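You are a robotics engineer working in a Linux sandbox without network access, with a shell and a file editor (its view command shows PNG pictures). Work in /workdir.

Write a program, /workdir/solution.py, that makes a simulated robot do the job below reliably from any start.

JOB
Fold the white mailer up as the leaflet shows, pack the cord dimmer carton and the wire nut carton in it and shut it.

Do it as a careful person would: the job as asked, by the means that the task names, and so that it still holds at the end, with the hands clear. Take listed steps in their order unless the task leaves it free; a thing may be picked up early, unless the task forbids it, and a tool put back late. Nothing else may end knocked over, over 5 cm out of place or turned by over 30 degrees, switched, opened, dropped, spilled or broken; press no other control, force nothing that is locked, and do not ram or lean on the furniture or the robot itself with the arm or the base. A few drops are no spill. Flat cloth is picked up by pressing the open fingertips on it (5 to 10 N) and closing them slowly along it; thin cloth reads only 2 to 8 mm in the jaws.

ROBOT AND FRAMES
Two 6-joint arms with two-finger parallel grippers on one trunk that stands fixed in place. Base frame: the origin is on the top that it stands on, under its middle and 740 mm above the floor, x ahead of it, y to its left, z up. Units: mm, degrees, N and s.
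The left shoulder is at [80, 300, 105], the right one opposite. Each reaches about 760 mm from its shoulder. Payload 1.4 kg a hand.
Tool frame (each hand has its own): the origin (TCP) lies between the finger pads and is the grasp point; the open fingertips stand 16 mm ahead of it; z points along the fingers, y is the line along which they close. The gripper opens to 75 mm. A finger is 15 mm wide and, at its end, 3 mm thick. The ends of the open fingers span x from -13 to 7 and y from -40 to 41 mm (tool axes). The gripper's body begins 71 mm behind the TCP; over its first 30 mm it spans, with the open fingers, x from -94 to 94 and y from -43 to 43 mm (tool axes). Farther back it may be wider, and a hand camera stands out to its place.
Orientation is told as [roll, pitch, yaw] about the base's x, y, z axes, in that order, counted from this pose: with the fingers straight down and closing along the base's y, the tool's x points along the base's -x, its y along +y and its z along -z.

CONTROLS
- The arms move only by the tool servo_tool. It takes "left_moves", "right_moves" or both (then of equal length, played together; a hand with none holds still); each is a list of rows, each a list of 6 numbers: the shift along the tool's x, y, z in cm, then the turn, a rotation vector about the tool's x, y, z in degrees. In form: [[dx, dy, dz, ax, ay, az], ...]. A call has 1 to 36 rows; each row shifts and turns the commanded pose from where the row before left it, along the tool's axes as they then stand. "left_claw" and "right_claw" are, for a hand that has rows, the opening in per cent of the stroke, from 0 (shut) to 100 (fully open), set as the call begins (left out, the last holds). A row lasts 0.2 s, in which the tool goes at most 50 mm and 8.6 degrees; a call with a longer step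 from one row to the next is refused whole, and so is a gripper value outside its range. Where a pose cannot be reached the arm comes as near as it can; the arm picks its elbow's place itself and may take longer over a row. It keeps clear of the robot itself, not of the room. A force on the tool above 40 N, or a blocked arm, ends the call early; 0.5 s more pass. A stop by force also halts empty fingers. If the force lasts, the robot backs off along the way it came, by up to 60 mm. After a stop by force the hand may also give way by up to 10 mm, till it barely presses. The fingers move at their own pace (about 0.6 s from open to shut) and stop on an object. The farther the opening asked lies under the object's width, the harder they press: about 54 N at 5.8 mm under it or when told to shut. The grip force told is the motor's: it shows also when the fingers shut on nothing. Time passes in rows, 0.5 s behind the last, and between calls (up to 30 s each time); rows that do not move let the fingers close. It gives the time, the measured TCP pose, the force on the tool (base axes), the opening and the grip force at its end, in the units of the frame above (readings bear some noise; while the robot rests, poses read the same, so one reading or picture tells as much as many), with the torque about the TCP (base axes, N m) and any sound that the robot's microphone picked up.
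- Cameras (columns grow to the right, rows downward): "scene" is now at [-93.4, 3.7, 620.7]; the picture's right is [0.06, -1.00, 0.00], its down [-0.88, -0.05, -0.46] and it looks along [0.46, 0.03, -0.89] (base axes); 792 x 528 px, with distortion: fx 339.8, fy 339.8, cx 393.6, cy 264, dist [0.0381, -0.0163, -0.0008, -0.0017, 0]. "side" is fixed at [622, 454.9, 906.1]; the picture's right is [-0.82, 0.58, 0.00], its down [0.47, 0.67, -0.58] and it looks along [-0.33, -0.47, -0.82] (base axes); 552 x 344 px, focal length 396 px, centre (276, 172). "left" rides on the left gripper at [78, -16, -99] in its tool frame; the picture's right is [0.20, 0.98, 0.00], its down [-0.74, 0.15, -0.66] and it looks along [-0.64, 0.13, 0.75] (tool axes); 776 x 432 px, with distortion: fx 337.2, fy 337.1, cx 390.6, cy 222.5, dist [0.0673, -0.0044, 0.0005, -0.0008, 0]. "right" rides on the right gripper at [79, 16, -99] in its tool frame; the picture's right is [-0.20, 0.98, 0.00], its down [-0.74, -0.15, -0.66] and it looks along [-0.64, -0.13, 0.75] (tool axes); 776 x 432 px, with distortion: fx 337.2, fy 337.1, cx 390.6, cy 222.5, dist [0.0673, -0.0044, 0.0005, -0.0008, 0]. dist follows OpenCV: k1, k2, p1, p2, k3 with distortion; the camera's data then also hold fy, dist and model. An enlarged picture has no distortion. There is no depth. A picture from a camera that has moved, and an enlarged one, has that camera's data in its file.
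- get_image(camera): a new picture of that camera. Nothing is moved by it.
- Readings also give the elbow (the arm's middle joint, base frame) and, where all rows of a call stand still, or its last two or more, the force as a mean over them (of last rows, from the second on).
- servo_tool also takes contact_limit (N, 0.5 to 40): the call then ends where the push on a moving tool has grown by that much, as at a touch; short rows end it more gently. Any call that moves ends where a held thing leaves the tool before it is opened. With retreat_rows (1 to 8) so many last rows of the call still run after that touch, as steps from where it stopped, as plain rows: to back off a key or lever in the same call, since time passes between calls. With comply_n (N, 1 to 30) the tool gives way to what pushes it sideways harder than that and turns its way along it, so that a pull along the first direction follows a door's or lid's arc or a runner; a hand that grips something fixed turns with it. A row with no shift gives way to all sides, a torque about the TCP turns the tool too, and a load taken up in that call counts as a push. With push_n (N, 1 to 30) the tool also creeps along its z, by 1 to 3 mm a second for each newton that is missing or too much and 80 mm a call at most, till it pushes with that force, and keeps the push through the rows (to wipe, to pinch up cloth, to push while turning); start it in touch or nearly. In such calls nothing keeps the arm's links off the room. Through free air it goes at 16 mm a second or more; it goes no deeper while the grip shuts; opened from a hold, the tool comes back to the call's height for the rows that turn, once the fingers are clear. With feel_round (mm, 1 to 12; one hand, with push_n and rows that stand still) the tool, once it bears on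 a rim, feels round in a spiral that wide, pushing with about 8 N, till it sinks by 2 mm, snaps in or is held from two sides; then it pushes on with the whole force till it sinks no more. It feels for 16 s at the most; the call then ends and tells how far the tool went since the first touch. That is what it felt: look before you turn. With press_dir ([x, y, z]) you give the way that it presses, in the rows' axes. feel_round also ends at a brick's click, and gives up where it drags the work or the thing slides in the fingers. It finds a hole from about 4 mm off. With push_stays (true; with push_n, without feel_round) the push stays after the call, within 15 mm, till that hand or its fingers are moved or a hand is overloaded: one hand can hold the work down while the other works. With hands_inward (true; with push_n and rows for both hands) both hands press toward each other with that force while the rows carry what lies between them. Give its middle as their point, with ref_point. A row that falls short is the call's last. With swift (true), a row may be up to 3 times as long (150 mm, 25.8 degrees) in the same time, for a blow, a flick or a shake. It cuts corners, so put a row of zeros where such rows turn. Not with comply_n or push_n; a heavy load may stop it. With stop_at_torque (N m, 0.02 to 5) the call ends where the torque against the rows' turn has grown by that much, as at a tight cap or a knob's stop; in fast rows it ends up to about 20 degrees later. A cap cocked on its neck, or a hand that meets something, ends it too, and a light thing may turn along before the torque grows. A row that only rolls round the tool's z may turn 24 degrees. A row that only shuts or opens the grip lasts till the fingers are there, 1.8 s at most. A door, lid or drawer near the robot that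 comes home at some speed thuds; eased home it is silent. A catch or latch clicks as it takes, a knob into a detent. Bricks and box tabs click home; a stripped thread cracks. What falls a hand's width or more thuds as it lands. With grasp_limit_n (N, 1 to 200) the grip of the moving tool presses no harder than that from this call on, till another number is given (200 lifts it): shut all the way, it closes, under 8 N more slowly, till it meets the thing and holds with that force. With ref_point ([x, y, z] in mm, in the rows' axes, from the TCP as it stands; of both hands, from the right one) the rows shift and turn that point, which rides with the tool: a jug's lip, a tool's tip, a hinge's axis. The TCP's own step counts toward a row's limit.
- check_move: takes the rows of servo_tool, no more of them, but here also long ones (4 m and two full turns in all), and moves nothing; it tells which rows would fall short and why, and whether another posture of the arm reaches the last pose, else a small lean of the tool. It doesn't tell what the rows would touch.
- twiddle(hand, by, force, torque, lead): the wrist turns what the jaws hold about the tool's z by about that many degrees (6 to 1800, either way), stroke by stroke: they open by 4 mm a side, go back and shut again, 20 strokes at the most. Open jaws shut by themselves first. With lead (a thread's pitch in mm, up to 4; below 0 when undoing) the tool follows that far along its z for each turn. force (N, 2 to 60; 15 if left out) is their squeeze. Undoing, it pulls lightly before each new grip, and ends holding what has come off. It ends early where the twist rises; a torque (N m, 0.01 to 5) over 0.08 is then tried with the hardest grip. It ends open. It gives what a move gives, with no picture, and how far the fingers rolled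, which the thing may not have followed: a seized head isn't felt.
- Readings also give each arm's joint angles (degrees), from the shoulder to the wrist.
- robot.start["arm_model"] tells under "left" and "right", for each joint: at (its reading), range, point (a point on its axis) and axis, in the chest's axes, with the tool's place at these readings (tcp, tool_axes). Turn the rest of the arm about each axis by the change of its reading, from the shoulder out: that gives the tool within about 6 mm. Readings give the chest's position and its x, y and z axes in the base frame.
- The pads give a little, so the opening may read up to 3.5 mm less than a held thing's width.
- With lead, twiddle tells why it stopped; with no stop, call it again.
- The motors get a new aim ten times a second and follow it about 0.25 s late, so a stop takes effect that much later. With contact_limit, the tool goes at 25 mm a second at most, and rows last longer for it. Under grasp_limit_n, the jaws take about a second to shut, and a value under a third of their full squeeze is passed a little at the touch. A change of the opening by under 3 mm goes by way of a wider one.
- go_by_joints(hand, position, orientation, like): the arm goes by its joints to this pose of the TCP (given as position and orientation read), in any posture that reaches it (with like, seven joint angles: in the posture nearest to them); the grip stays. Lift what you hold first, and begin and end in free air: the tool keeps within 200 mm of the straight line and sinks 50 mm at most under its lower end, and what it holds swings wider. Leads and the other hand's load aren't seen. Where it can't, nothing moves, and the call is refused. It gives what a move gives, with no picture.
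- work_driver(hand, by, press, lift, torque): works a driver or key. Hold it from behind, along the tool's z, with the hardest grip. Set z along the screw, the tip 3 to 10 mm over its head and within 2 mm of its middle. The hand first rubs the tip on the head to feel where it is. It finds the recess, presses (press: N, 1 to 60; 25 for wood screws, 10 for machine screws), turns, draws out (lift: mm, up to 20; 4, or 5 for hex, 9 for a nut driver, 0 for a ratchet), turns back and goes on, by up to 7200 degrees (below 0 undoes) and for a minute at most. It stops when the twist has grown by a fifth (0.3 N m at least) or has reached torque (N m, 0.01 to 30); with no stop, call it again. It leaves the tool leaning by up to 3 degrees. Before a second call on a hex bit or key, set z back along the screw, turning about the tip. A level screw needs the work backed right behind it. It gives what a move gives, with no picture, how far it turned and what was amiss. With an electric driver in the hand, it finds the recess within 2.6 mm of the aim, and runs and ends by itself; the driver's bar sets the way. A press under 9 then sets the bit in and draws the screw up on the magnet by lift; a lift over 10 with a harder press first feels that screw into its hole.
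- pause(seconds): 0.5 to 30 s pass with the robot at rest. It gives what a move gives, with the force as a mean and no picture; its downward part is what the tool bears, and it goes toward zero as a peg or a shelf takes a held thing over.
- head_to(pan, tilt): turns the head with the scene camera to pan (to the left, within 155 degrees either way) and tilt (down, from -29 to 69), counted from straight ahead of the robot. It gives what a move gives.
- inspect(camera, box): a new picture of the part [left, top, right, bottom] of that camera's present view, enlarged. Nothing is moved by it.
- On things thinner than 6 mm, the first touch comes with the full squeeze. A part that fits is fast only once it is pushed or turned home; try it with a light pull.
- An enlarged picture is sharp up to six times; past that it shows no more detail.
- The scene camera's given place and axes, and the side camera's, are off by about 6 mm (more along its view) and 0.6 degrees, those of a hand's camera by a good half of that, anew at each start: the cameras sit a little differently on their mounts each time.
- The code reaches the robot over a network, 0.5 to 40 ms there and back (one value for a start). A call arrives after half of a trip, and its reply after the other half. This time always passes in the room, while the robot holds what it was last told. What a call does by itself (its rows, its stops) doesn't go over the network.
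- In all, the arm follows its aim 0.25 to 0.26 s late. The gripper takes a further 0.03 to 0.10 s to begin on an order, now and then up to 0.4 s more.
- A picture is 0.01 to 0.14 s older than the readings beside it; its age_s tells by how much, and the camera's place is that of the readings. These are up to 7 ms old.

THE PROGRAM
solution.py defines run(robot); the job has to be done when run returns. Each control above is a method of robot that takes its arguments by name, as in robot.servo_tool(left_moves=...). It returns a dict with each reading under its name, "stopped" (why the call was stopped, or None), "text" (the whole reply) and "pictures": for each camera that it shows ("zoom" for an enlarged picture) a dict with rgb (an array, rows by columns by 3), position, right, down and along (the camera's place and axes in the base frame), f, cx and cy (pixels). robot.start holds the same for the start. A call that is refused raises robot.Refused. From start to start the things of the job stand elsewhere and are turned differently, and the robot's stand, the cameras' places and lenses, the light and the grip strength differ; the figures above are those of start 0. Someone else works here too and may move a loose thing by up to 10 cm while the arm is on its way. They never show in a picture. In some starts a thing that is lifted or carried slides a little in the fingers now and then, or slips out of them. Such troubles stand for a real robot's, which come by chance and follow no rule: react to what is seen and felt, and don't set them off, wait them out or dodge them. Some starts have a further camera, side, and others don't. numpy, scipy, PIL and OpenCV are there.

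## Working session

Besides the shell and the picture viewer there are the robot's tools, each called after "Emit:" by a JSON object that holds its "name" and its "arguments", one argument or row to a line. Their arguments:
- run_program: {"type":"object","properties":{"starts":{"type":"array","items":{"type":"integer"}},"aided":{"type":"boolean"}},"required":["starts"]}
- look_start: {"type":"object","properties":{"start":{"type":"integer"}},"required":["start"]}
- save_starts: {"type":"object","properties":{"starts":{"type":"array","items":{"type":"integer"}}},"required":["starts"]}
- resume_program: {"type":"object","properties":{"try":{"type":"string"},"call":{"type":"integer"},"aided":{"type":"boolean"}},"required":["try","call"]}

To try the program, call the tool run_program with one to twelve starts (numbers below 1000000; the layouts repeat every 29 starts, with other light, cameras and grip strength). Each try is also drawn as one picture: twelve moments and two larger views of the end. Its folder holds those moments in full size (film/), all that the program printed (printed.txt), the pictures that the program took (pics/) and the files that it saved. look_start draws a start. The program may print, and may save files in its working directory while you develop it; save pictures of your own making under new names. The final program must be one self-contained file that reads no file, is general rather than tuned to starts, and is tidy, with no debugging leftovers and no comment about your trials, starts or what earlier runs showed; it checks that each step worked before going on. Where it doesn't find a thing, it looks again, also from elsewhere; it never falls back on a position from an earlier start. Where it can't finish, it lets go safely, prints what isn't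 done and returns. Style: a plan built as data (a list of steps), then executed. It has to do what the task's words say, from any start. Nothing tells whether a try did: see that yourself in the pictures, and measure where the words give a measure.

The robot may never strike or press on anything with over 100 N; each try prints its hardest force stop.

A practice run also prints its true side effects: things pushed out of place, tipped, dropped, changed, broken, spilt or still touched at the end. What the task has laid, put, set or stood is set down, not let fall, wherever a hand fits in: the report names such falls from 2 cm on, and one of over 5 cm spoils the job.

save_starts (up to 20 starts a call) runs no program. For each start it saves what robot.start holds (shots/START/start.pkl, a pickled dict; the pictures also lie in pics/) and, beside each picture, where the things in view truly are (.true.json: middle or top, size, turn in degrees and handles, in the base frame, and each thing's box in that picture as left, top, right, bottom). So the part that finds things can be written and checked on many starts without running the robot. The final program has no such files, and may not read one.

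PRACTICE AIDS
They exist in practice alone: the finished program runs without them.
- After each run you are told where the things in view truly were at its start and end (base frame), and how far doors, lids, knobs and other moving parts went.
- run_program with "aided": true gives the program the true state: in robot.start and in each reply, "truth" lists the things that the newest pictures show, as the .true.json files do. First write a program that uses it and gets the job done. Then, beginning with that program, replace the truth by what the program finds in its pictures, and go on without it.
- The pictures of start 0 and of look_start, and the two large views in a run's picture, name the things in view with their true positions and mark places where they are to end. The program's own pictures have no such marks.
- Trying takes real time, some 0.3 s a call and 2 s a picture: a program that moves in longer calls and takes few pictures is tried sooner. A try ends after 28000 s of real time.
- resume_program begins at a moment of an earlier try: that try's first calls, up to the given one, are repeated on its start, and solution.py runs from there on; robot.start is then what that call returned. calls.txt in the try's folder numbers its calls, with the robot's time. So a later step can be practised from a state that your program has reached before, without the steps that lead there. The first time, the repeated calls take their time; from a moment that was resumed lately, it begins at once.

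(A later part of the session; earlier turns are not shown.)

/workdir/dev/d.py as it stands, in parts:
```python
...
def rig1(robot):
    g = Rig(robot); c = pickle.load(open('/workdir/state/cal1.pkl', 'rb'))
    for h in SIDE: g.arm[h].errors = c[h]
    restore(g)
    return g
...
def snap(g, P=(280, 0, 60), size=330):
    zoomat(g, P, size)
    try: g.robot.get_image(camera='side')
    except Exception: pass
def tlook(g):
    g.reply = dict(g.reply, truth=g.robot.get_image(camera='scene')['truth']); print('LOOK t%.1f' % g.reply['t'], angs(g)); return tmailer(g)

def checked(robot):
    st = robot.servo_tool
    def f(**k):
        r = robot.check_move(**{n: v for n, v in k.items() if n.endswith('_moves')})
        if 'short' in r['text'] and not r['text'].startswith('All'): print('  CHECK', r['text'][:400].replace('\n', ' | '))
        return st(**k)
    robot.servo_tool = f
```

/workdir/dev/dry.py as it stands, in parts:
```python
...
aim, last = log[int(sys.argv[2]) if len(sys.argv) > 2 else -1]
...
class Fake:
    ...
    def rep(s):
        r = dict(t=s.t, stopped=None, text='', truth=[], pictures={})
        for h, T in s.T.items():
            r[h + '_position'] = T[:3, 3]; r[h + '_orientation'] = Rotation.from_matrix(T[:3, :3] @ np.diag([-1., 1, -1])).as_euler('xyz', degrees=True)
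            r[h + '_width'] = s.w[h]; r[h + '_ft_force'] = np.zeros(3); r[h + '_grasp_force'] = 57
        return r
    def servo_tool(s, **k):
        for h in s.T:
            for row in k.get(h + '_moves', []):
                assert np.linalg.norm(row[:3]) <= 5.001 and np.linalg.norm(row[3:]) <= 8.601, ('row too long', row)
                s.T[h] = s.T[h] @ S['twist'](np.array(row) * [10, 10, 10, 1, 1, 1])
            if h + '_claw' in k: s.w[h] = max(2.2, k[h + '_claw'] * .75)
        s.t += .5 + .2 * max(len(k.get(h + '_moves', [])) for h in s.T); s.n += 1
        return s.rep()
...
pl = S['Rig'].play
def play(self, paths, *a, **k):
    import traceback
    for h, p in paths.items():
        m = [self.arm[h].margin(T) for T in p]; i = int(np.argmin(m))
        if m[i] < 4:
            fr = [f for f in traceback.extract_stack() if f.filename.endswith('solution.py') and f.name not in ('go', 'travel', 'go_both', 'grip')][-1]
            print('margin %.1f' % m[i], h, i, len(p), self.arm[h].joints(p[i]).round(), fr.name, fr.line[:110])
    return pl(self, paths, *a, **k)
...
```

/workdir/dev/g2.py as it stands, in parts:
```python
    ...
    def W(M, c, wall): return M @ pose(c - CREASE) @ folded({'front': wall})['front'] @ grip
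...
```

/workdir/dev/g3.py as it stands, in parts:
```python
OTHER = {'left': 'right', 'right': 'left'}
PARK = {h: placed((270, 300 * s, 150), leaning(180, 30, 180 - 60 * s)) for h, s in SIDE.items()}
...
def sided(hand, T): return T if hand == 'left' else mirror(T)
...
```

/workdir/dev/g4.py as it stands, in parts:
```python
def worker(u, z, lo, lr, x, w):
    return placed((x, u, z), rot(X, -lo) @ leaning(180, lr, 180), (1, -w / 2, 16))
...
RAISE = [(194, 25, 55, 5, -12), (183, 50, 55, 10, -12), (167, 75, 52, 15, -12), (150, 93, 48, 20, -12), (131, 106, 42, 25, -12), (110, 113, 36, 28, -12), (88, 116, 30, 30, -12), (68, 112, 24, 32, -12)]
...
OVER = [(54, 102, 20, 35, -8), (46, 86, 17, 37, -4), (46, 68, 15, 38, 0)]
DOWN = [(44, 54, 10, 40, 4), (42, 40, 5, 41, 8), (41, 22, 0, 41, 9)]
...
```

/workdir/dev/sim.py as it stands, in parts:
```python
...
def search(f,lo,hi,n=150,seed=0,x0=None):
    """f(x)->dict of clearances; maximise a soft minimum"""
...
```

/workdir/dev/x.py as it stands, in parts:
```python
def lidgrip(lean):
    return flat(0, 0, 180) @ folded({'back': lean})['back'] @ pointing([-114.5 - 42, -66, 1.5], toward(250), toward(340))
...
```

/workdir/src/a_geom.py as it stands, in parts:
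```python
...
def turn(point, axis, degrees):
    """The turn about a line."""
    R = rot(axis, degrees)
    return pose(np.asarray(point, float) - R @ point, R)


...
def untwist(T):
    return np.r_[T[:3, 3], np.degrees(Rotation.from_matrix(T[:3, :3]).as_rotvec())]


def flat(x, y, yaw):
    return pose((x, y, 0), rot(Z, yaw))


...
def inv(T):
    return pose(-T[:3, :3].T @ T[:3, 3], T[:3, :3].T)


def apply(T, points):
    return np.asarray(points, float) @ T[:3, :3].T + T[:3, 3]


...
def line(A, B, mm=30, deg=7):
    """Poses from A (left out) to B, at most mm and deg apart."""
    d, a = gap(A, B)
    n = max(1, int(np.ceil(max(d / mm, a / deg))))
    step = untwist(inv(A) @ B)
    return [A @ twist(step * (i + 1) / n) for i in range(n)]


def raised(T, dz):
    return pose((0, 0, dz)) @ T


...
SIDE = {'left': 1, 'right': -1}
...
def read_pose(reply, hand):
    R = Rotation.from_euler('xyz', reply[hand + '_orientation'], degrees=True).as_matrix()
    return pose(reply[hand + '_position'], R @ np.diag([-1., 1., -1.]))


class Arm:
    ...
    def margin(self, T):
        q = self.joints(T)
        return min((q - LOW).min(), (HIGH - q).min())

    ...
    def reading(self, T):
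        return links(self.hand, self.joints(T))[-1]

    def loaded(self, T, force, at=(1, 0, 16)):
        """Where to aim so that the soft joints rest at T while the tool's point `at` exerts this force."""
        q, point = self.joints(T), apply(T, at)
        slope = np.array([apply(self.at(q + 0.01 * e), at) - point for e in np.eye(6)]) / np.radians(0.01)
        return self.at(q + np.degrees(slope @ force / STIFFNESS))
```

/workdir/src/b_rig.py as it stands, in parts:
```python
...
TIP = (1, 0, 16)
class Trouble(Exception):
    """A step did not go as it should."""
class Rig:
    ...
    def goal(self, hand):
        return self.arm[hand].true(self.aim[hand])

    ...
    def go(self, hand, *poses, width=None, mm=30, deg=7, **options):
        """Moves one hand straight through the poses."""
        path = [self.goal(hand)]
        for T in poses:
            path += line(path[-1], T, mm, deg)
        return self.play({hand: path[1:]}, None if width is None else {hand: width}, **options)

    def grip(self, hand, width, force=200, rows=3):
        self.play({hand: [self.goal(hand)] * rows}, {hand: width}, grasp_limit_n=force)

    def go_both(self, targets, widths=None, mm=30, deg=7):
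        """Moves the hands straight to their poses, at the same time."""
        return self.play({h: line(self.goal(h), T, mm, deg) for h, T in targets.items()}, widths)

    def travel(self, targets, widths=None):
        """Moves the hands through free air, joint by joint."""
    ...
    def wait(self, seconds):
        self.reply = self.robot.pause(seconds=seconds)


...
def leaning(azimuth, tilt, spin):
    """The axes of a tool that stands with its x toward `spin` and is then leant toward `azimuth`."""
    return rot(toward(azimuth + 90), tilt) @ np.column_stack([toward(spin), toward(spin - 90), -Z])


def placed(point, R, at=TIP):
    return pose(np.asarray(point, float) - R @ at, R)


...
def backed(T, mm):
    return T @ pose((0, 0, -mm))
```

Emit:
{"name": "resume_program", "arguments": {
  "try": "055_start1",
  "call": 247,
  "aided": true
}}

```text
start 1: the program ran to its end; ended at 290 s after 19 calls; force stops 0; side effects: none; picture: runs/056_start1/film.png
truly, at the start (base frame, mm): white mailer middle [296.0, 7.0, 2.0], turned 95.0 degrees; cord dimmer carton middle [250.0, 429.0, 9.0], turned 46.0 degrees; white mailer inside top [292.0, 7.0, 3.0], turned 95.0 degrees; wire nut carton middle [250.0, -322.0, 9.0], turned -56.0 degrees; white mailer left inner wall middle [314.0, -181.0, 2.0], turned to -0.0 degrees (shut 90.0, open 0.0); white mailer left wall top middle [311.0, -147.0, 2.0], turned to -0.0 degrees (shut 90.0, open 0.0); yellow t-shirt middle [50.0, 578.0, 35.0], its own corners (two of the hem, then the upper outer ends) [[77.0, 536.0, 1.0], [40.0, 576.0, 1.0], [77.0, 691.0, 1.0], [86.0, 608.0, 1.0]], the middle of its top edge [71.0, 610.0, 58.0], 16% lying open; white mailer left front ear middle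 [388.0, -92.0, 2.0], turned to -0.0 degrees (shut 90.0, open 0.0); white mailer left outer wall middle [308.0, -112.0, 2.0], turned to -0.0 degrees (shut 90.0, open 0.0); white mailer left back ear middle [225.0, -108.0, 2.0], turned to 0.0 degrees (shut 90.0, open 0.0); white mailer right inner wall middle [278.0, 195.0, 2.0], turned to -0.0 degrees (shut 90.0, open 0.0); white mailer front wall middle [378.0, 15.0, 2.0], turned to 0.0 degrees (shut 90.0, open 0.0); white mailer left lid wing middle [142.0, -108.0, 2.0], turned to 0.0 degrees (shut 90.0, open 0.0); white mailer right wall top middle [281.0, 161.0, 2.0], turned to -0.0 degrees (shut 90.0, open 0.0); white mailer back wall middle [213.0, -1.0, 2.0], turned to -0.0 degrees (shut 90.0, open 0.0); white mailer right outer wall middle [285.0, 127.0, 2.0], turned to -0.0 degrees (shut 90.0, open 0.0)
truly, at the end (base frame, mm): white mailer middle [285.0, -12.0, 2.0], turned -86.0 degrees; cord dimmer carton middle [250.0, 429.0, 9.0], turned 46.0 degrees; white mailer inside top [289.0, -11.0, 3.0], turned -86.0 degrees; wire nut carton middle [250.0, -322.0, 9.0], turned -56.0 degrees; white mailer left inner wall middle [272.0, 177.0, 2.0], turned to 0.7 degrees (shut 90.0, open 0.0); white mailer right lid wing middle [357.0, -107.0, 113.0], turned to 0.2 degrees (shut 90.0, open 0.0); white mailer left lid wing middle [344.0, 93.0, 113.0], turned to 0.6 degrees (shut 90.0, open 0.0); white mailer left wall top middle [275.0, 143.0, 2.0], turned to 0.2 degrees (shut 90.0, open 0.0); white mailer right wall top middle [290.0, -97.0, 65.0], turned to 85.6 degrees (shut 90.0, open 0.0); white mailer right outer wall middle [290.0, -100.0, 33.0], turned to 89.5 degrees (shut 90.0, open 0.0); white mailer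 right inner wall middle [290.0, -93.0, 34.0], turned to 93.7 degrees (shut 90.0, open 0.0); white mailer left outer wall middle [277.0, 108.0, 2.0], turned to 0.0 degrees (shut 90.0, open 0.0); white mailer right back ear middle [323.0, -94.0, 34.0], turned to 89.5 degrees (shut 90.0, open 0.0); white mailer left back ear middle [313.0, 85.0, 34.0], turned to 66.4 degrees (shut 90.0, open 0.0); white mailer left front ear middle [251.0, 72.0, 31.0], turned to 88.8 degrees (shut 90.0, open 0.0); white mailer lid middle [351.0, -7.0, 114.0], turned to 0.0 degrees (shut 90.0, open 0.0)
truly, parts that move: white mailer left inner wall turns from 90 (shut) to 0 (open) degrees: -0 at the start, -0 to 0.7 on the way, 0.7 at the end; white mailer left wall top turns from 90 (shut) to 0 (open) degrees: -0 at the start, -0 to 0.2 on the way, 0.2 at the end; white mailer left front ear turns from 90 (shut) to 0 (open) degrees: -0 at the start, -0 to 88.8 on the way, 88.8 at the end; white mailer left outer wall turns from 90 (shut) to 0 (open) degrees: -0 at the start, -0 to -0 on the way, 0 at the end; white mailer left back ear turns from 90 (shut) to 0 (open) degrees: 0 at the start, 0 to 66.4 on the way, 66.4 at the end; white mailer right inner wall turns from 90 (shut) to 0 (open) degrees: -0 at the start, -0 to 109.6 on the way, 93.7 at the end; white mailer front wall turns from 90 (shut) to 0 (open) degrees: 0 at the start, 0 to 91.2 on the way, 90.6 at the end; white mailer left lid wing turns from 90 (shut) to 0 (open) degrees: 0 at the start, -0.1 to 0.7 on the way, 0.6 at the end
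restored /workdir/runs/055_start1/aims.pkl 281.9
LOOK t281.9 M ([285.0, -11.0, 2.0], -86.0, 0) riwato=77.0 riouwa=89.7 rifrea=89.5 riinwa=102.1 ribaea=89.5 lebaea=66.4 lefrea=88.8
  TEXT heard: click
8 t285.4 r [ -2.8 -83.1  65. ] lag [ 5.5 -1.4  5.2] [-0.5 -1.6  0.6] F [-1.4  0.2  9.7] w 0.0 43.2  M ([285.0, -11.0, 2.0], -86.0, 0) riwato=80.5 riinwa=98.7 riouwa=89.7 rifrea=89.5 ribaea=89.4 frwa=90.6 bawa=82.0 lefrea=88.8 lebaea=66.4
16 t286.3 r [ -3.8 -82.1  64.2] lag [13.  -1.6 10.2] [-1.2 -4.1  0.9] F [-0.3  0.1 15.2] w 0.0 43.8  M ([285.0, -11.0, 2.0], -86.0, 0) riwato=82.6 riinwa=96.7 riouwa=89.6 rifrea=89.5 ribaea=89.5 frwa=90.6 bawa=82.1 lefrea=88.8 lebaea=66.4
24 t287.0 r [ -4.4 -82.   62.6] lag [21.1 -2.7 14.1] [-1.6 -6.4  1.3] F [ 0.4 -0.1 21.2] w 0.0 44.2  M ([285.0, -11.0, 2.0], -86.0, 0) riwato=85.4 riinwa=94.0 riouwa=89.6 rifrea=89.5 ribaea=89.4 frwa=90.6 bawa=82.3 lefrea=88.8 lebaea=66.4
LOOK t290.3 M ([285.0, -12.0, 2.0], -86.0, 0) riwato=85.6 riouwa=89.5 rifrea=89.4 riinwa=93.7 ribaea=89.5 lebaea=66.4 lefrea=88.8
```

```bash
cd /workdir
cat > dev/y.py <<'EOF'
def home(g, h, M):
    N = M @ flat(0, 0, 180); P = lambda z: N @ sided(h, placed((0, 83.5, z), leaning(180, 18, 90), (1.5, 0, 16)))
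    g.go(h, P(100), width=0, grasp_limit_n=200); g.go(h, P(69))
    for F in (12, 24):
        g.go(h, g.arm[h].loaded(P(66), -F * Z)); rep(g, h, N, F)
    g.go(h, P(66), P(100))
def finish(g, h, M):
    o = OTHER[h]; N = M @ flat(0, 0, 180); W = lambda k, w=0: N @ sided(h, worker(*k, w)); H = lambda a: N @ sided(o, lidgrip(a))
    g.go(h, W((80, 22, 0, 41, 9), 10), width=0, grasp_limit_n=25); g.wait(1); rep(g, h, N, 'squeeze')
    for F in (12, 7, 4):
        g.grip(h, 0, F, 5); rep(g, h, N, F)
    g.grip(h, 24, 4); rep(g, h, N, 'open'); g.go(h, backed(g.goal(h), 75)); tlook(g)
    home(g, h, M)
    g.go(o, H(88)); g.grip(o, 44); g.go(o, backed(H(88), 73)); g.travel(PARK)
def side(g, h, M, lean):
    o = OTHER[h]; N = M @ flat(0, 0, 180); W = lambda k, w=0: N @ sided(h, worker(*k, w)); H = lambda a: N @ sided(o, lidgrip(a))
    near = turn(apply(backed(H(lean), 68), TIP), Z, 10 * SIDE[o]) @ backed(H(lean), 68)
    g.travel({o: near, h: W((250, 60, 55, 0, -12))}, {o: 50, h: 0}); g.go_both({o: H(lean), h: W((240, 6, 55, 0, -12))}); g.grip(o, 0); rep(g, o, N, 'grip')
    tilt = N @ turn((0, -88 * SIDE[h], 0), X * SIDE[h], 5) @ inv(N)
    g.go(o, H(max(lean, 84))); g.go(o, raised(tilt @ H(max(lean, 84)), 3)); rep(g, o, N, 'tilt')
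    g.go(h, W((197, 5, 55, 0, -12)), mm=10)
    g.go(o, H(max(lean, 84)), g.arm[o].loaded(H(max(lean, 84)), -18 * Z), mm=10); rep(g, o, N, 'press')
    g.go(h, *[W(k) for k in RAISE[:2]], mm=12); rep(g, h, N, 'raising')
    g.go(h, *[W(k) for k in RAISE[2:]], mm=12); rep(g, h, N, 'raised')
    g.go(h, W(RAISE[-1], 50), width=50, mm=9)
    g.go(h, *[W(k, 50) for k in OVER], mm=12); rep(g, h, N, 'over')
    g.go(o, g.arm[o].loaded(H(91), -12 * Z - 2.5 * N[:3, 0])); rep(g, o, N, 'upright')
    g.go(h, *[W(k, 50) for k in DOWN], mm=12); rep(g, h, N, 'down')
    g.go(h, W((59, 20, 0, 41, 9), 32), width=32, mm=8); rep(g, h, N, 'light')
    finish(g, h, M)
DRYM = (280, -3, 183)
def run(robot):
    g = rig1(robot); checked(robot); finish(g, 'right', flat(280, -3, 183)); M = tlook(g)
    side(g, 'left', M, 83); tlook(g); snap(g, (285, 0, 40), 200)
EOF
./mk.sh src/a_geom.py src/b_rig.py src/c_card.py dev/d.py dev/g1.py dev/g3.py dev/g4.py dev/g5.py dev/x.py dev/y.py;  python3 dev/dry.py 055_start1 0 2>&1 | cut -c1-200 | head -8
```

```text
dry ok 44 calls 63 s
```

Emit:
{"name": "resume_program", "arguments": {
  "try": "054_start1",
  "call": 219,
  "aided": true
}}

```text
start 1: the program ran to its end; ended at 338 s after 97 calls; force stops 0; side effects: none; picture: runs/057_start1/film.png
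truly, at the start (base frame, mm): white mailer middle [296.0, 7.0, 2.0], turned 95.0 degrees; cord dimmer carton middle [250.0, 429.0, 9.0], turned 46.0 degrees; white mailer inside top [292.0, 7.0, 3.0], turned 95.0 degrees; wire nut carton middle [250.0, -322.0, 9.0], turned -56.0 degrees; white mailer left inner wall middle [314.0, -181.0, 2.0], turned to -0.0 degrees (shut 90.0, open 0.0); white mailer left wall top middle [311.0, -147.0, 2.0], turned to -0.0 degrees (shut 90.0, open 0.0); yellow t-shirt middle [50.0, 578.0, 35.0], its own corners (two of the hem, then the upper outer ends) [[77.0, 536.0, 1.0], [40.0, 576.0, 1.0], [77.0, 691.0, 1.0], [86.0, 608.0, 1.0]], the middle of its top edge [71.0, 610.0, 58.0], 16% lying open; white mailer left front ear middle [388.0, -92.0, 2.0], turned to -0.0 degrees (shut 90.0, open 0.0); white mailer left outer wall middle [308.0, -112.0, 2.0], turned to -0.0 degrees (shut 90.0, open 0.0); white mailer left back ear middle [225.0, -108.0, 2.0], turned to 0.0 degrees (shut 90.0, open 0.0); white mailer right inner wall middle [278.0, 195.0, 2.0], turned to -0.0 degrees (shut 90.0, open 0.0); white mailer front wall middle [378.0, 15.0, 2.0], turned to 0.0 degrees (shut 90.0, open 0.0); white mailer left lid wing middle [142.0, -108.0, 2.0], turned to 0.0 degrees (shut 90.0, open 0.0); white mailer right wall top middle [281.0, 161.0, 2.0], turned to -0.0 degrees (shut 90.0, open 0.0); white mailer back wall middle [213.0, -1.0, 2.0], turned to -0.0 degrees (shut 90.0, open 0.0); white mailer right outer wall middle [285.0, 127.0, 2.0], turned to -0.0 degrees (shut 90.0, open 0.0)
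truly, at the end (base frame, mm): white mailer middle [279.0, -3.0, 2.0], turned -88.0 degrees; cord dimmer carton middle [250.0, 429.0, 9.0], turned 46.0 degrees; white mailer inside top [283.0, -3.0, 3.0], turned -88.0 degrees; wire nut carton middle [250.0, -322.0, 9.0], turned -56.0 degrees; white mailer right wall top middle [284.0, -131.0, 54.0], turned to 47.0 degrees (shut 90.0, open 0.0); white mailer left lid wing middle [331.0, 99.0, 114.0], turned to 0.7 degrees (shut 90.0, open 0.0); white mailer right lid wing middle [339.0, -101.0, 114.0], turned to 0.2 degrees (shut 90.0, open 0.0); white mailer right inner wall middle [283.0, -101.0, 67.0], turned to 63.2 degrees (shut 90.0, open 0.0); white mailer right outer wall middle [283.0, -111.0, 26.0], turned to 50.3 degrees (shut 90.0, open 0.0); white mailer left wall top middle [276.0, 83.0, 66.0], turned to 70.2 degrees (shut 90.0, open 0.0); white mailer right front ear middle [254.0, -90.0, 31.0], turned to 87.3 degrees (shut 90.0, open 0.0); white mailer left outer wall middle [275.0, 86.0, 33.0], turned to 89.6 degrees (shut 90.0, open 0.0); white mailer right back ear middle [313.0, -89.0, 32.0], turned to 84.5 degrees (shut 90.0, open 0.0); white mailer left front ear middle [247.0, 81.0, 31.0], turned to 89.5 degrees (shut 90.0, open 0.0); white mailer left back ear middle [306.0, 83.0, 32.0], turned to 89.4 degrees (shut 90.0, open 0.0); white mailer left inner wall middle [276.0, 77.0, 36.0], turned to 105.5 degrees (shut 90.0, open 0.0)
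truly, parts that move: white mailer left inner wall turns from 90 (shut) to 0 (open) degrees: -0 at the start, -0 to 109.8 on the way, 105.5 at the end; white mailer left wall top turns from 90 (shut) to 0 (open) degrees: -0 at the start, -0 to 98.8 on the way, 70.2 at the end; white mailer left front ear turns from 90 (shut) to 0 (open) degrees: -0 at the start, -0 to 90 on the way, 89.5 at the end; white mailer left outer wall turns from 90 (shut) to 0 (open) degrees: -0 at the start, -0 to 90.4 on the way, 89.6 at the end; white mailer left back ear turns from 90 (shut) to 0 (open) degrees: 0 at the start, 0 to 90.3 on the way, 89.4 at the end; white mailer right inner wall turns from 90 (shut) to 0 (open) degrees: -0 at the start, -0 to 110.1 on the way, 63.2 at the end; white mailer front wall turns from 90 (shut) to 0 (open) degrees: 0 at the start, 0 to 91.2 on the way, 91 at the end; white mailer left lid wing turns from 90 (shut) to 0 (open) degrees: 0 at the start, -0.1 to 0.9 on the way, 0.7 at the end
ato=47.0 frwa=91.1
down t313.1 l [11.2 63.6 23.5] lag [ 2.2 -2.4  1.5] [-0.7 -0.7  0.2] F [ 0.5 -0.1  0.6] w 49.7 0.2  M ([277.0, -4.0, 2.0], -88.0, 0) leinwa=40.4 leouwa=88.8 lebaea=89.4 lewato=97.8 lefrea=89.4 riinwa=63.2 bawa=89.9 frwa=91.1 ribaea=86.1 riwato=47.0
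light t314.1 l [11.7 73.5 21.2] lag [ 2.7 -1.5  1.2] [-0.2 -1.   0.4] F [ 1.3 -1.2 -0.1] w 30.2 0.7  M ([277.0, -4.0, 2.0], -88.0, 0) leinwa=56.8 leouwa=90.4 lebaea=90.0 lewato=98.8 lefrea=90.0 riinwa=63.2 ribaea=86.1 bawa=89.9 frwa=91.1 riwato=47.0
squeeze t317.2 l [10.4 84.1 23.2] lag [ 1.4 -0.9  1.2] [-0.2 -0.6  0.1] F [-0.7 -1.4  0.6] w 8.9 21.1  M ([276.0, -4.0, 2.0], -88.0, 0) leinwa=109.8 leouwa=90.0 lebaea=89.5 lewato=70.3 lefrea=89.5 riinwa=63.2 ribaea=86.4 riwato=47.0 bawa=90.2
12 t318.7 l [10.  83.6 23.2] lag [ 1.  -1.4  1.2] [-0.2 -0.6  0.1] F [0.6 0.7 0.2] w 9.1 12.4  M ([276.0, -4.0, 2.0], -88.0, 0) leinwa=109.7 leouwa=90.0 lebaea=89.5 lewato=70.3 lefrea=89.5 riinwa=63.2 ribaea=86.4 riwato=47.0 bawa=90.3
7 t320.3 l [10.6 84.3 23.2] lag [ 1.6 -0.7  1.2] [-0.2 -0.6  0.3] F [-0.1  0.   0.9] w 9.1 7.0  M ([276.0, -4.0, 2.0], -88.0, 0) leinwa=109.7 leouwa=90.0 lebaea=89.5 lewato=70.3 lefrea=89.5 riinwa=63.2 ribaea=86.4 riwato=47.0 bawa=90.3
4 t321.8 l [10.6 84.3 23.2] lag [ 1.6 -0.7  1.2] [-0.2 -0.6  0.3] F [0.1 0.5 1.1] w 9.1 5.9  M ([276.0, -4.0, 2.0], -88.0, 0) leinwa=109.7 leouwa=90.0 lebaea=89.5 lewato=70.3 lefrea=89.5 riinwa=63.2 ribaea=86.4 riwato=47.0 bawa=90.3
open t323.1 l [ 8.9 84.8 21.9] lag [-0.1 -0.2 -0.1] [-0.1 -0.2 -0.1] F [-0.5  0.1 -0.2] w 24.2 0.1  M ([276.0, -4.0, 2.0], -88.0, 0) leouwa=89.7 leinwa=106.6 lebaea=89.5 lefrea=89.5 lewato=69.8 riinwa=63.2 ribaea=86.4 riwato=47.0 bawa=90.3
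LOOK t324.4 M ([276.0, -4.0, 2.0], -88.0, 0) lewato=69.8 lefrea=89.5 riinwa=63.2 leinwa=106.5 leouwa=89.7 ribaea=86.4 riwato=47.0 lebaea=89.5 frwa=91.0
12 t329.4 l [-2.7 82.8 65.7] lag [8.4 2.6 8.5] [ 0.7 -2.9 -0.4] F [-0.4 -0.9 15.6] w 0.0 41.4  M ([276.0, -4.0, 2.0], -88.0, 0) lewato=71.1 leinwa=104.9 leouwa=89.6 lefrea=89.5 lebaea=89.5 riinwa=63.2 ribaea=86.4 riwato=47.0 riouwa=50.3
24 t330.2 l [-3.7 83.8 64. ] lag [18.9  6.1 14.9] [ 2.1 -6.  -0.9] F [-0.9 -0.2 23.2] w 0.0 41.4  M ([276.0, -4.0, 2.0], -88.0, 0) lewato=71.5 leinwa=104.5 leouwa=89.6 lefrea=89.5 lebaea=89.5 riinwa=63.2 ribaea=86.4 riwato=47.0 riouwa=50.3
LOOK t337.9 M ([279.0, -3.0, 2.0], -88.0, 0) riwato=47.0 riinwa=63.2 riouwa=50.3 lewato=70.2 rifrea=87.3 leouwa=89.6 ribaea=84.5 lefrea=89.5 lebaea=89.4 leinwa=105.5
```

```bash
cd /workdir && head -19 runs/057_start1/printed.txt | cut -c1-230;  ls runs/057_start1/pics | tail -6
```

```text
restored /workdir/runs/054_start1/aims.pkl 267.7
squeeze t271.2 r [ 11.3 -84.   23.1] lag [2.3 1.  1.1] [ 0.2 -0.6 -0.1] F [-0.6  1.3  4.6] w 8.9 21.5  M ([279.0, -1.0, 2.0], -86.0, 0) riinwa=110.1 riouwa=90.0 ribaea=89.5 riwato=69.9 rifrea=89.5 lebaea=66.4 bawa=90.9 frwa=91.1
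12 t272.7 r [ 10.8 -83.5  23. ] lag [1.8 1.5 1. ] [ 0.1 -0.6 -0.1] F [-0.3 -1.3  4.1] w 9.1 12.3  M ([279.0, -1.0, 2.0], -86.0, 0) riinwa=110.1 riouwa=90.0 ribaea=89.5 riwato=69.9 rifrea=89.5 lebaea=66.4 bawa=90.9 frwa=91.1
7 t274.2 r [ 10.8 -83.5  23.1] lag [1.8 1.5 1.1] [ 0.2 -0.7  0.1] F [ 0.1 -0.2  3.8] w 9.1 6.6  M ([279.0, -1.0, 2.0], -86.0, 0) riinwa=109.9 riouwa=90.0 ribaea=89.5 riwato=70.2 rifrea=89.5 lebaea=66.4 bawa=91.0 frwa=91.1
4 t275.8 r [ 10.8 -83.5  23. ] lag [1.8 1.5 1. ] [ 0.1 -0.7  0. ] F [0.  0.2 3.7] w 9.1 6.6  M ([279.0, -1.0, 2.0], -86.0, 0) riinwa=109.7 riouwa=90.0 ribaea=89.5 riwato=70.3 rifrea=89.5 lebaea=66.4 bawa=91.0 frwa=91.1
open t277.1 r [ 10.8 -83.3  22.6] lag [1.8 1.7 0.6] [ 0.3 -0.7  0. ] F [0.6 1.3 1.1] w 24.2 0.8  M ([279.0, -1.0, 2.0], -86.0, 0) riouwa=89.2 riinwa=99.1 ribaea=89.4 rifrea=89.4 riwato=71.2 lebaea=66.4 bawa=91.1 frwa=91.1
LOOK t278.2 M ([274.0, -1.0, 2.0], -88.0, 0) riinwa=63.1 rifrea=87.5 riwato=53.0 riouwa=51.4 lebaea=66.4 ribaea=87.2 frwa=91.1 bawa=91.1
12 t283.2 r [ -3.2 -80.8  63.9] lag [8.9 0.1 6.9] [-0.7 -2.8  0.5] F [-0.5  0.2 12.1] w 0.0 41.2  M ([275.0, -1.0, 2.0], -87.0, 0) riinwa=67.9 riwato=51.6 rifrea=87.4 ribaea=87.2 riouwa=51.5 lebaea=66.4 frwa=91.1 bawa=91.1
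24 t284.0 r [ -3.9 -81.   62.7] lag [20.6 -2.  13.9] [-1.3 -6.4  0.8] F [ 1.3 -0.9 21.3] w 0.0 41.2  M ([275.0, -1.0, 2.0], -87.0, 0) riinwa=74.4 riwato=45.3 rifrea=87.5 ribaea=87.3 riouwa=52.2 lebaea=66.4 frwa=91.1 bawa=91.1
LOOK t291.2 M ([279.0, -3.0, 2.0], -88.0, 0) riwato=47.0 riinwa=63.3 riouwa=51.1 rifrea=87.4 lebaea=66.4 ribaea=84.3 lefrea=88.8
grip t297.2 r [ 63.3 -65.4 106.2] lag [-1.   0.6  0.4] [0.1 0.1 0. ] F [-0.5  0.5  0.8] w 2.4 57.0  M ([275.0, -4.0, 2.0], -88.0, 0) riinwa=63.3 ribaea=84.3 riwato=47.0 bawa=80.4 riouwa=51.0 rifrea=87.3
tilt t299.0 r [ 62.3 -75.1 109.3] lag [-0.2  0.2 -1.2] [-0.5  0.3 -0. ] F [ 0.3 -1.   1.4] w 2.2 57.5  M ([277.0, -5.0, 9.0], -88.0, 5) riinwa=63.2 ribaea=84.3 riwato=47.0 bawa=81.2 riouwa=51.0 rifrea=87.3
press t302.3 r [ 62.6 -66.7 101.6] lag [ 2.9 21.1 32. ] [ 9.3 -3.2  3.8] F [ 1.3 -0.1 15.3] w 2.2 57.2  M ([277.0, -4.0, 3.0], -88.0, 1) leinwa=4.0 lewato=4.5 li=4.2 riinwa=63.2 ribaea=84.3 leouwa=7.8 riwato=47.0 bawa=81.3 riouwa=
raising t303.8 l [-10.7 184.8  46.9] lag [ 1.3  1.8 -3.1] [ 0.5 -0.4 -0.2] F [ 0.4  0.5 -0.9] w 0.0 41.5  M ([276.0, -5.0, 2.0], -88.0, 0) leinwa=9.3 lewato=10.2 li=6.1 riinwa=63.2 ribaea=84.3 leouwa=20.2 riwato=47.0 bawa=78.7 rio
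raised t307.3 l [-11.6  70.8 110.4] lag [ 0.4  2.8 -1.6] [ 1.1 -0.5 -0. ] F [-1.   1.3  0.2] w 0.0 41.5  M ([276.0, -5.0, 2.0], -88.0, 0) leinwa=10.7 lewato=12.7 li=6.6 ribaea=84.3 riinwa=63.2 leouwa=90.4 lefrea=90.0 lebaea=90.1 r
over t310.2 l [-1.1 67.9 63.6] lag [-1.1 -2.3  2.1] [-0.7 -0.  -0.3] F [-0.9  0.4  2.1] w 50.4 0.0  M ([277.0, -4.0, 2.0], -88.0, 0) lewato=54.8 leinwa=37.8 leouwa=90.3 lefrea=89.8 lebaea=90.3 li=6.7 ribaea=84.3 riinwa=63.2 frwa=9
upright t310.9 r [ 46.9 -65.7 104.4] lag [ 9.9 13.  22.9] [ 5.5 -5.   2.8] F [ 1.9 -1.2 13.2] w 2.4 56.9  M ([277.0, -4.0, 2.0], -88.0, 0) lewato=55.0 leinwa=37.1 leouwa=90.3 lefrea=89.8 lebaea=89.8 riinwa=63.2 ribaea=86.0 riwato=
down t313.1 l [11.2 63.6 23.5] lag [ 2.2 -2.4  1.5] [-0.7 -0.7  0.2] F [ 0.5 -0.1  0.6] w 49.7 0.2  M ([277.0, -4.0, 2.0], -88.0, 0) leinwa=40.4 leouwa=88.8 lebaea=89.4 lewato=97.8 lefrea=89.4 riinwa=63.2 bawa=89.9 frwa=91.1 ribae
light t314.1 l [11.7 73.5 21.2] lag [ 2.7 -1.5  1.2] [-0.2 -1.   0.4] F [ 1.3 -1.2 -0.1] w 30.2 0.7  M ([277.0, -4.0, 2.0], -88.0, 0) leinwa=56.8 leouwa=90.4 lebaea=90.0 lewato=98.8 lefrea=90.0 riinwa=63.2 ribaea=86.1 bawa=89.9 fr
355_scene.json
355_scene.png
356_zoom.json
356_zoom.png
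357_side.json
357_side.png
```

```bash
cd /workdir && python3 - <<'EOF'
s=open('dev/y.py').read()
a=s.index("    g.go(h, W((80, 22, 0"); b=s.index("    g.grip(h, 24, 4)")
s=s[:a]+'''    g.go(h, W((62, 30, 0, 39, 9), 30)); g.go(h, W((80, 30, 0, 39, 9), 10), width=0, grasp_limit_n=20); g.wait(.5); rep(g, h, N, 'squeeze')
    g.grip(h, 0, 8 if h == 'right' else 13, 2)
    for z in (24, 18, 12):
        g.go(h, W((80, z, 0, 39, 9), 10), mm=3); rep(g, h, N, z)
'''+s[b:]
open('dev/y.py','w').write(s)
EOF
./mk.sh src/a_geom.py src/b_rig.py src/c_card.py dev/d.py dev/g1.py dev/g3.py dev/g4.py dev/g5.py dev/x.py dev/y.py;  python3 dev/dry.py 055_start1 0 2>&1 | cut -c1-200 | head -8
```

```text
dry ok 48 calls 62 s
```

Emit:
{"name": "resume_program", "arguments": {
  "try": "054_start1",
  "call": 219,
  "aided": true
}}

```text
start 1: the program crashed; ended at 290 s after 37 calls; force stops 0; side effects: pm box right side is still touched; pm box right inner is still touched; picture: runs/058_start1/film.png
truly, at the start (base frame, mm): white mailer middle [296.0, 7.0, 2.0], turned 95.0 degrees; cord dimmer carton middle [250.0, 429.0, 9.0], turned 46.0 degrees; white mailer inside top [292.0, 7.0, 3.0], turned 95.0 degrees; wire nut carton middle [250.0, -322.0, 9.0], turned -56.0 degrees; white mailer left inner wall middle [314.0, -181.0, 2.0], turned to -0.0 degrees (shut 90.0, open 0.0); white mailer left wall top middle [311.0, -147.0, 2.0], turned to -0.0 degrees (shut 90.0, open 0.0); yellow t-shirt middle [50.0, 578.0, 35.0], its own corners (two of the hem, then the upper outer ends) [[77.0, 536.0, 1.0], [40.0, 576.0, 1.0], [77.0, 691.0, 1.0], [86.0, 608.0, 1.0]], the middle of its top edge [71.0, 610.0, 58.0], 16% lying open; white mailer left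 front ear middle [388.0, -92.0, 2.0], turned to -0.0 degrees (shut 90.0, open 0.0); white mailer left outer wall middle [308.0, -112.0, 2.0], turned to -0.0 degrees (shut 90.0, open 0.0); white mailer left back ear middle [225.0, -108.0, 2.0], turned to 0.0 degrees (shut 90.0, open 0.0); white mailer right inner wall middle [278.0, 195.0, 2.0], turned to -0.0 degrees (shut 90.0, open 0.0); white mailer front wall middle [378.0, 15.0, 2.0], turned to 0.0 degrees (shut 90.0, open 0.0); white mailer left lid wing middle [142.0, -108.0, 2.0], turned to 0.0 degrees (shut 90.0, open 0.0); white mailer right wall top middle [281.0, 161.0, 2.0], turned to -0.0 degrees (shut 90.0, open 0.0); white mailer back wall middle [213.0, -1.0, 2.0], turned to -0.0 degrees (shut 90.0, open 0.0); white mailer right outer wall middle [285.0, 127.0, 2.0], turned to -0.0 degrees (shut 90.0, open 0.0)
truly, at the end (base frame, mm): white mailer middle [223.0, -148.0, 57.0], turned -5.0 degrees; cord dimmer carton middle [250.0, 429.0, 9.0], turned 46.0 degrees; white mailer inside top [224.0, -144.0, 56.0], turned -5.0 degrees; wire nut carton middle [250.0, -322.0, 9.0], turned -56.0 degrees; white mailer right wall top middle [296.0, -112.0, 127.0], turned to 59.2 degrees (shut 90.0, open 0.0); white mailer right inner wall middle [297.0, -131.0, 105.0], turned to 120.4 degrees (shut 90.0, open 0.0); white mailer right outer wall middle [303.0, -134.0, 104.0], turned to 90.4 degrees (shut 90.0, open 0.0); white mailer right front ear middle [294.0, -156.0, 119.0], turned to 90.0 degrees (shut 90.0, open 0.0); white mailer right back ear middle [308.0, -110.0, 84.0], turned to 90.0 degrees (shut 90.0, open 0.0); white mailer right lid wing middle [319.0, -33.0, 124.0], turned to 0.2 degrees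 (shut 90.0, open 0.0); white mailer front wall middle [207.0, -165.0, 112.0], turned to 91.1 degrees (shut 90.0, open 0.0); white mailer back wall middle [232.0, -87.0, 47.0], turned to 85.0 degrees (shut 90.0, open 0.0); white mailer lid middle [223.0, -24.0, 98.0], turned to -6.4 degrees (shut 90.0, open 0.0); white mailer tuck flap middle [216.0, 38.0, 144.0], turned to -0.7 degrees (shut 90.0, open 0.0); white mailer left front ear middle [130.0, -142.0, 74.0], turned to 88.4 degrees (shut 90.0, open 0.0); white mailer left back ear middle [137.0, -94.0, 35.0], turned to 67.3 degrees (shut 90.0, open 0.0)
truly, parts that move: white mailer left inner wall turns from 90 (shut) to 0 (open) degrees: -0 at the start, -0 to -0 on the way, -0 at the end; white mailer left wall top turns from 90 (shut) to 0 (open) degrees: -0 at the start, -0 to -0 on the way, -0 at the end; white mailer left front ear turns from 90 (shut) to 0 (open) degrees: -0 at the start, -0 to 88.4 on the way, 88.4 at the end; white mailer left outer wall turns from 90 (shut) to 0 (open) degrees: -0 at the start, -0 to -0 on the way, -0 at the end; white mailer left back ear turns from 90 (shut) to 0 (open) degrees: 0 at the start, 0 to 67.3 on the way, 67.3 at the end; white mailer right inner wall turns from 90 (shut) to 0 (open) degrees: -0 at the start, -0 to 121.3 on the way, 120.4 at the end; white mailer front wall turns from 90 (shut) to 0 (open) degrees: 0 at the start, 0 to 91.2 on the way, 91.1 at the end; white mailer left lid wing turns from 90 (shut) to 0 (open) degrees: 0 at the start, -34 to 0.1 on the way, -14.7 at the end
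 riouwa=89.1 ribaea=89.4 rifrea=89.4 riwato=93.4 lebaea=66.4 bawa=91.2 frwa=91.2
  TEXT stopped in row 3 (right hand): the held thing left the tool; the commanded pose is now the measured one
LOOK t278.0 M ([265.0, -2.0, 2.0], -88.0, 0) riwato=88.9 riinwa=57.1 riouwa=88.9 rifrea=89.4 ribaea=89.3 lebaea=66.4 frwa=91.2 bawa=86.6
12 t283.0 r [ 40.8 -95.   89.9] lag [ 52.8 -14.1  33. ] [ -0.1 -18.4 -12.1] F [ 12.  -10.9  21.7] w 21.1 57.1  M ([275.0, -52.0, 33.0], -51.0, 18) riwato=59.8 leliwi=-33.1 riinwa=119.8 riouwa=90.4 rifrea=89.9 ribaea=90.0 li=-9.7 lebaea=67.3 frwa=91.1 bawa=85.5 tufl=5.3
24 t283.9 r [ 37.9 -94.3  81.6] lag [ 62.4 -15.4  32.8] [ -1.4 -20.7 -12.7] F [ 13.2 -11.9  20. ] w 21.1 57.0  M ([271.0, -49.0, 28.0], -52.0, 16) riwato=59.7 leliwi=-34.0 riinwa=119.9 riouwa=90.4 rifrea=89.9 ribaea=90.0 li=-8.8 lebaea=67.3 frwa=91.1 bawa=85.4 tufl=3.6
  TEXT stopped in row 3 (left hand): the held thing left the tool; the commanded pose is now the measured one
LOOK t289.8 M ([223.0, -148.0, 57.0], -5.0, 43) riwato=59.2 riinwa=120.4 riouwa=90.4 rifrea=90.0 ribaea=90.0 frwa=91.1 bawa=85.0 li=-6.4 lefrea=88.4 lebaea=67.3
  TEXT []
Traceback (most recent call last):
  File "solution.py", line 660, in run
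    side(g, 'left', M, 83); tlook(g); snap(g, (285, 0, 40), 200)
    ~~~~^^^^^^^^^^^^^^^^^^
  File "solution.py", line 644, in side
    g.travel({o: near, h: W((250, 60, 55, 0, -12))}, {o: 50, h: 0}); g.go_both({o: H(lean), h: W((240, 6, 55, 0, -12))}); g.grip(o, 0); rep(g, o, N, 'grip')
    ~~~~~~~~^^^^^^^^^^^^^^^^^^^^^^^^^^^^^^^^^^^^^^^^^^^^^^^^^^^^^^^
  File "solution.py", line 232, in travel
    return self.play(paths, widths)
           ~~~~~~~~~^^^^^^^^^^^^^^^
  File "solution.py", line 382, in _p2
    r = _play2(self, *a, **k); _log.append((dict(self.aim), {n: v for n, v in self.reply.items() if n not in ('pictures', 'text', 'truth')})); pickle.dump(_log, open('log.pkl', 'wb')); _aims[key(self.reply)] = dict(self.aim); pickle.dump(_aims, open('aims.pkl', 'wb')); return r
  File "solution.py", line 357, in _p
    try: r = _play(self, *a, **k)
             ~~~~~^^^^^^^^^^^^^^^
  File "solution.py", line 183, in play
    raise Trouble('a pose is out of the %s arm\'s reach' % hand)
<run_path>.Trouble: a pose is out of the right arm's reach
```

```bash
cd /workdir && head -17 runs/058_start1/printed.txt | cut -c1-200
```

```text
restored /workdir/runs/054_start1/aims.pkl 267.7
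squeeze t270.8 r [ 10.1 -78.9  29.9] lag [ 1.1  6.1 -0.1] [ 1.5 -0.2  0. ] F [ 0.2 -1.   0.6] w 20.2 15.9  M ([279.0, -1.0, 2.0], -87.0, 0) riinwa=69.0 riouwa=89.1 riwato=93.6 ribaea=89.4 rifrea=89.4 
24 t272.7 r [ 10.4 -79.1  28.1] lag [1.4 5.9 4.1] [ 1.5 -0.3  0. ] F [-4.1 -1.3 10.6] w 20.4 7.7  M ([279.0, -1.0, 2.0], -87.0, 0) riinwa=70.7 riouwa=89.1 riwato=92.4 ribaea=89.4 rifrea=89.4 lebaea=66
18 t274.3 r [ 12.8 -78.6  24. ] lag [3.8 6.4 6. ] [ 1.2 -1.1 -0.1] F [-4.2 -0.2 10.7] w 21.6 7.3  M ([279.0, -1.0, 2.0], -87.0, 0) riinwa=71.1 riouwa=89.1 riwato=92.0 ribaea=89.4 rifrea=89.4 lebaea=66
12 t275.8 r [ 15.2 -77.4  19. ] lag [6.2 7.6 7. ] [ 1.6 -1.7 -0.1] F [-2.4  0.1  9.6] w 22.8 7.6  M ([279.0, -1.0, 2.0], -87.0, 0) riinwa=71.7 riouwa=89.1 ribaea=89.4 riwato=91.7 rifrea=89.4 lebaea=66
open t276.9 r [ 12.5 -76.7  14.5] lag [3.5 8.3 2.5] [ 1.9 -0.7 -0.1] F [0.9 1.  1.6] w 25.4 3.6  M ([279.0, -1.0, 2.0], -87.0, 0) riinwa=69.2 riouwa=89.1 ribaea=89.4 rifrea=89.4 riwato=93.4 lebaea=66.
  TEXT stopped in row 3 (right hand): the held thing left the tool; the commanded pose is now the measured one
LOOK t278.0 M ([265.0, -2.0, 2.0], -88.0, 0) riwato=88.9 riinwa=57.1 riouwa=88.9 rifrea=89.4 ribaea=89.3 lebaea=66.4 frwa=91.2 bawa=86.6
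12 t283.0 r [ 40.8 -95.   89.9] lag [ 52.8 -14.1  33. ] [ -0.1 -18.4 -12.1] F [ 12.  -10.9  21.7] w 21.1 57.1  M ([275.0, -52.0, 33.0], -51.0, 18) riwato=59.8 leliwi=-33.1 riinwa=119.8 riouwa=90.4 rif
24 t283.9 r [ 37.9 -94.3  81.6] lag [ 62.4 -15.4  32.8] [ -1.4 -20.7 -12.7] F [ 13.2 -11.9  20. ] w 21.1 57.0  M ([271.0, -49.0, 28.0], -52.0, 16) riwato=59.7 leliwi=-34.0 riinwa=119.9 riouwa=90.4 rif
  TEXT stopped in row 3 (left hand): the held thing left the tool; the commanded pose is now the measured one
LOOK t289.8 M ([223.0, -148.0, 57.0], -5.0, 43) riwato=59.2 riinwa=120.4 riouwa=90.4 rifrea=90.0 ribaea=90.0 frwa=91.1 bawa=85.0 li=-6.4 lefrea=88.4 lebaea=67.3
  TEXT []
Traceback (most recent call last):
```

```bash
cd /workdir && python3 - <<'EOF'
s=open('src/b_rig.py').read()
a=s.index("    def play("); b=s.index("    def go(")
s=s[:a]+'''    def play(self, paths, widths=None, carrying=False, **options):
        """Runs one list of poses for each hand; tells whether all were run.
        Card that leaves the fingers ends a call; unless something is being carried, the move goes on."""
        rows, restarts = {}, 0 if carrying else 3
        for hand, path in paths.items():
            if min(self.arm[hand].margin(T) for T in path) < 0:
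                raise Trouble('a pose is out of the %s arm\\'s reach' % hand)
            rows[hand] = [self.arm[hand].reading(T) for T in path]
        while any(rows.values()):
            count, call = min(36, max(len(r) for r in rows.values())), dict(options)
            for hand, aims in rows.items():
                rows[hand] = aims = aims + (aims[-1:] or [self.aim[hand]]) * (count - len(aims))
                steps = [untwist(inv(A) @ B) for A, B in zip([self.aim[hand]] + aims, aims[:count])]
                call[hand + '_moves'] = (np.array(steps) * [.1, .1, .1, 1, 1, 1]).tolist()
                if widths and hand in widths:
                    call[hand + '_claw'] = float(np.clip(widths[hand] / 0.75, 0, 100))
            self.reply = self.robot.servo_tool(**call)
            stop, short = self.reply['stopped'], 'out of reach' in self.reply['text']
            for hand, aims in rows.items():
                self.aim[hand] = read_pose(self.reply, hand) if stop or short else aims[count - 1]
            if short:
                raise Trouble('an arm fell short of its pose')
            if not stop:
                rows = {hand: aims[count:] for hand, aims in rows.items()}
            elif 'left the tool' in stop and restarts:
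                row = re.search(r'row (\\d+)', stop)
                k, restarts = min(int(row[1]), count) - 1 if row else count - 1, restarts - 1
                rows = {hand: line(self.aim[hand], aims[k]) + aims[k + 1:] for hand, aims in rows.items()}
            else:
                return False
        return True

'''+s[b:]
open('src/b_rig.py','w').write(s)
s=open('src/a_geom.py').read()
open('src/a_geom.py','w').write('import re\n\n'+s)
s=open('dev/y.py').read()
a=s.index("    g.go(h, W((62, 30"); b=s.index("    g.grip(h, 24, 4)")
s=s[:a]+'''    g.go(h, W((80, 21, 0, 39, 9), 10), width=0, grasp_limit_n=200); rep(g, h, N, 'squeeze')
    g.grip(h, 0, 8 if h == 'right' else 13, 2)
    for z in (16, 12, 8):
        g.go(h, W((80, z, 0, 39, 9), 10), mm=3); rep(g, h, N, z)
'''+s[b:]
s=s.replace("g.grip(h, 24, 4)","g.go(h, W((80, 14, 0, 39, 9), 10), width=30, grasp_limit_n=200)")
open('dev/y.py','w').write(s)
EOF
./mk.sh src/a_geom.py src/b_rig.py src/c_card.py dev/d.py dev/g1.py dev/g3.py dev/g4.py dev/g5.py dev/x.py dev/y.py;  python3 dev/dry.py 055_start1 0 2>&1 | cut -c1-200 | head -8
```

```text
dry ok 46 calls 59 s
```

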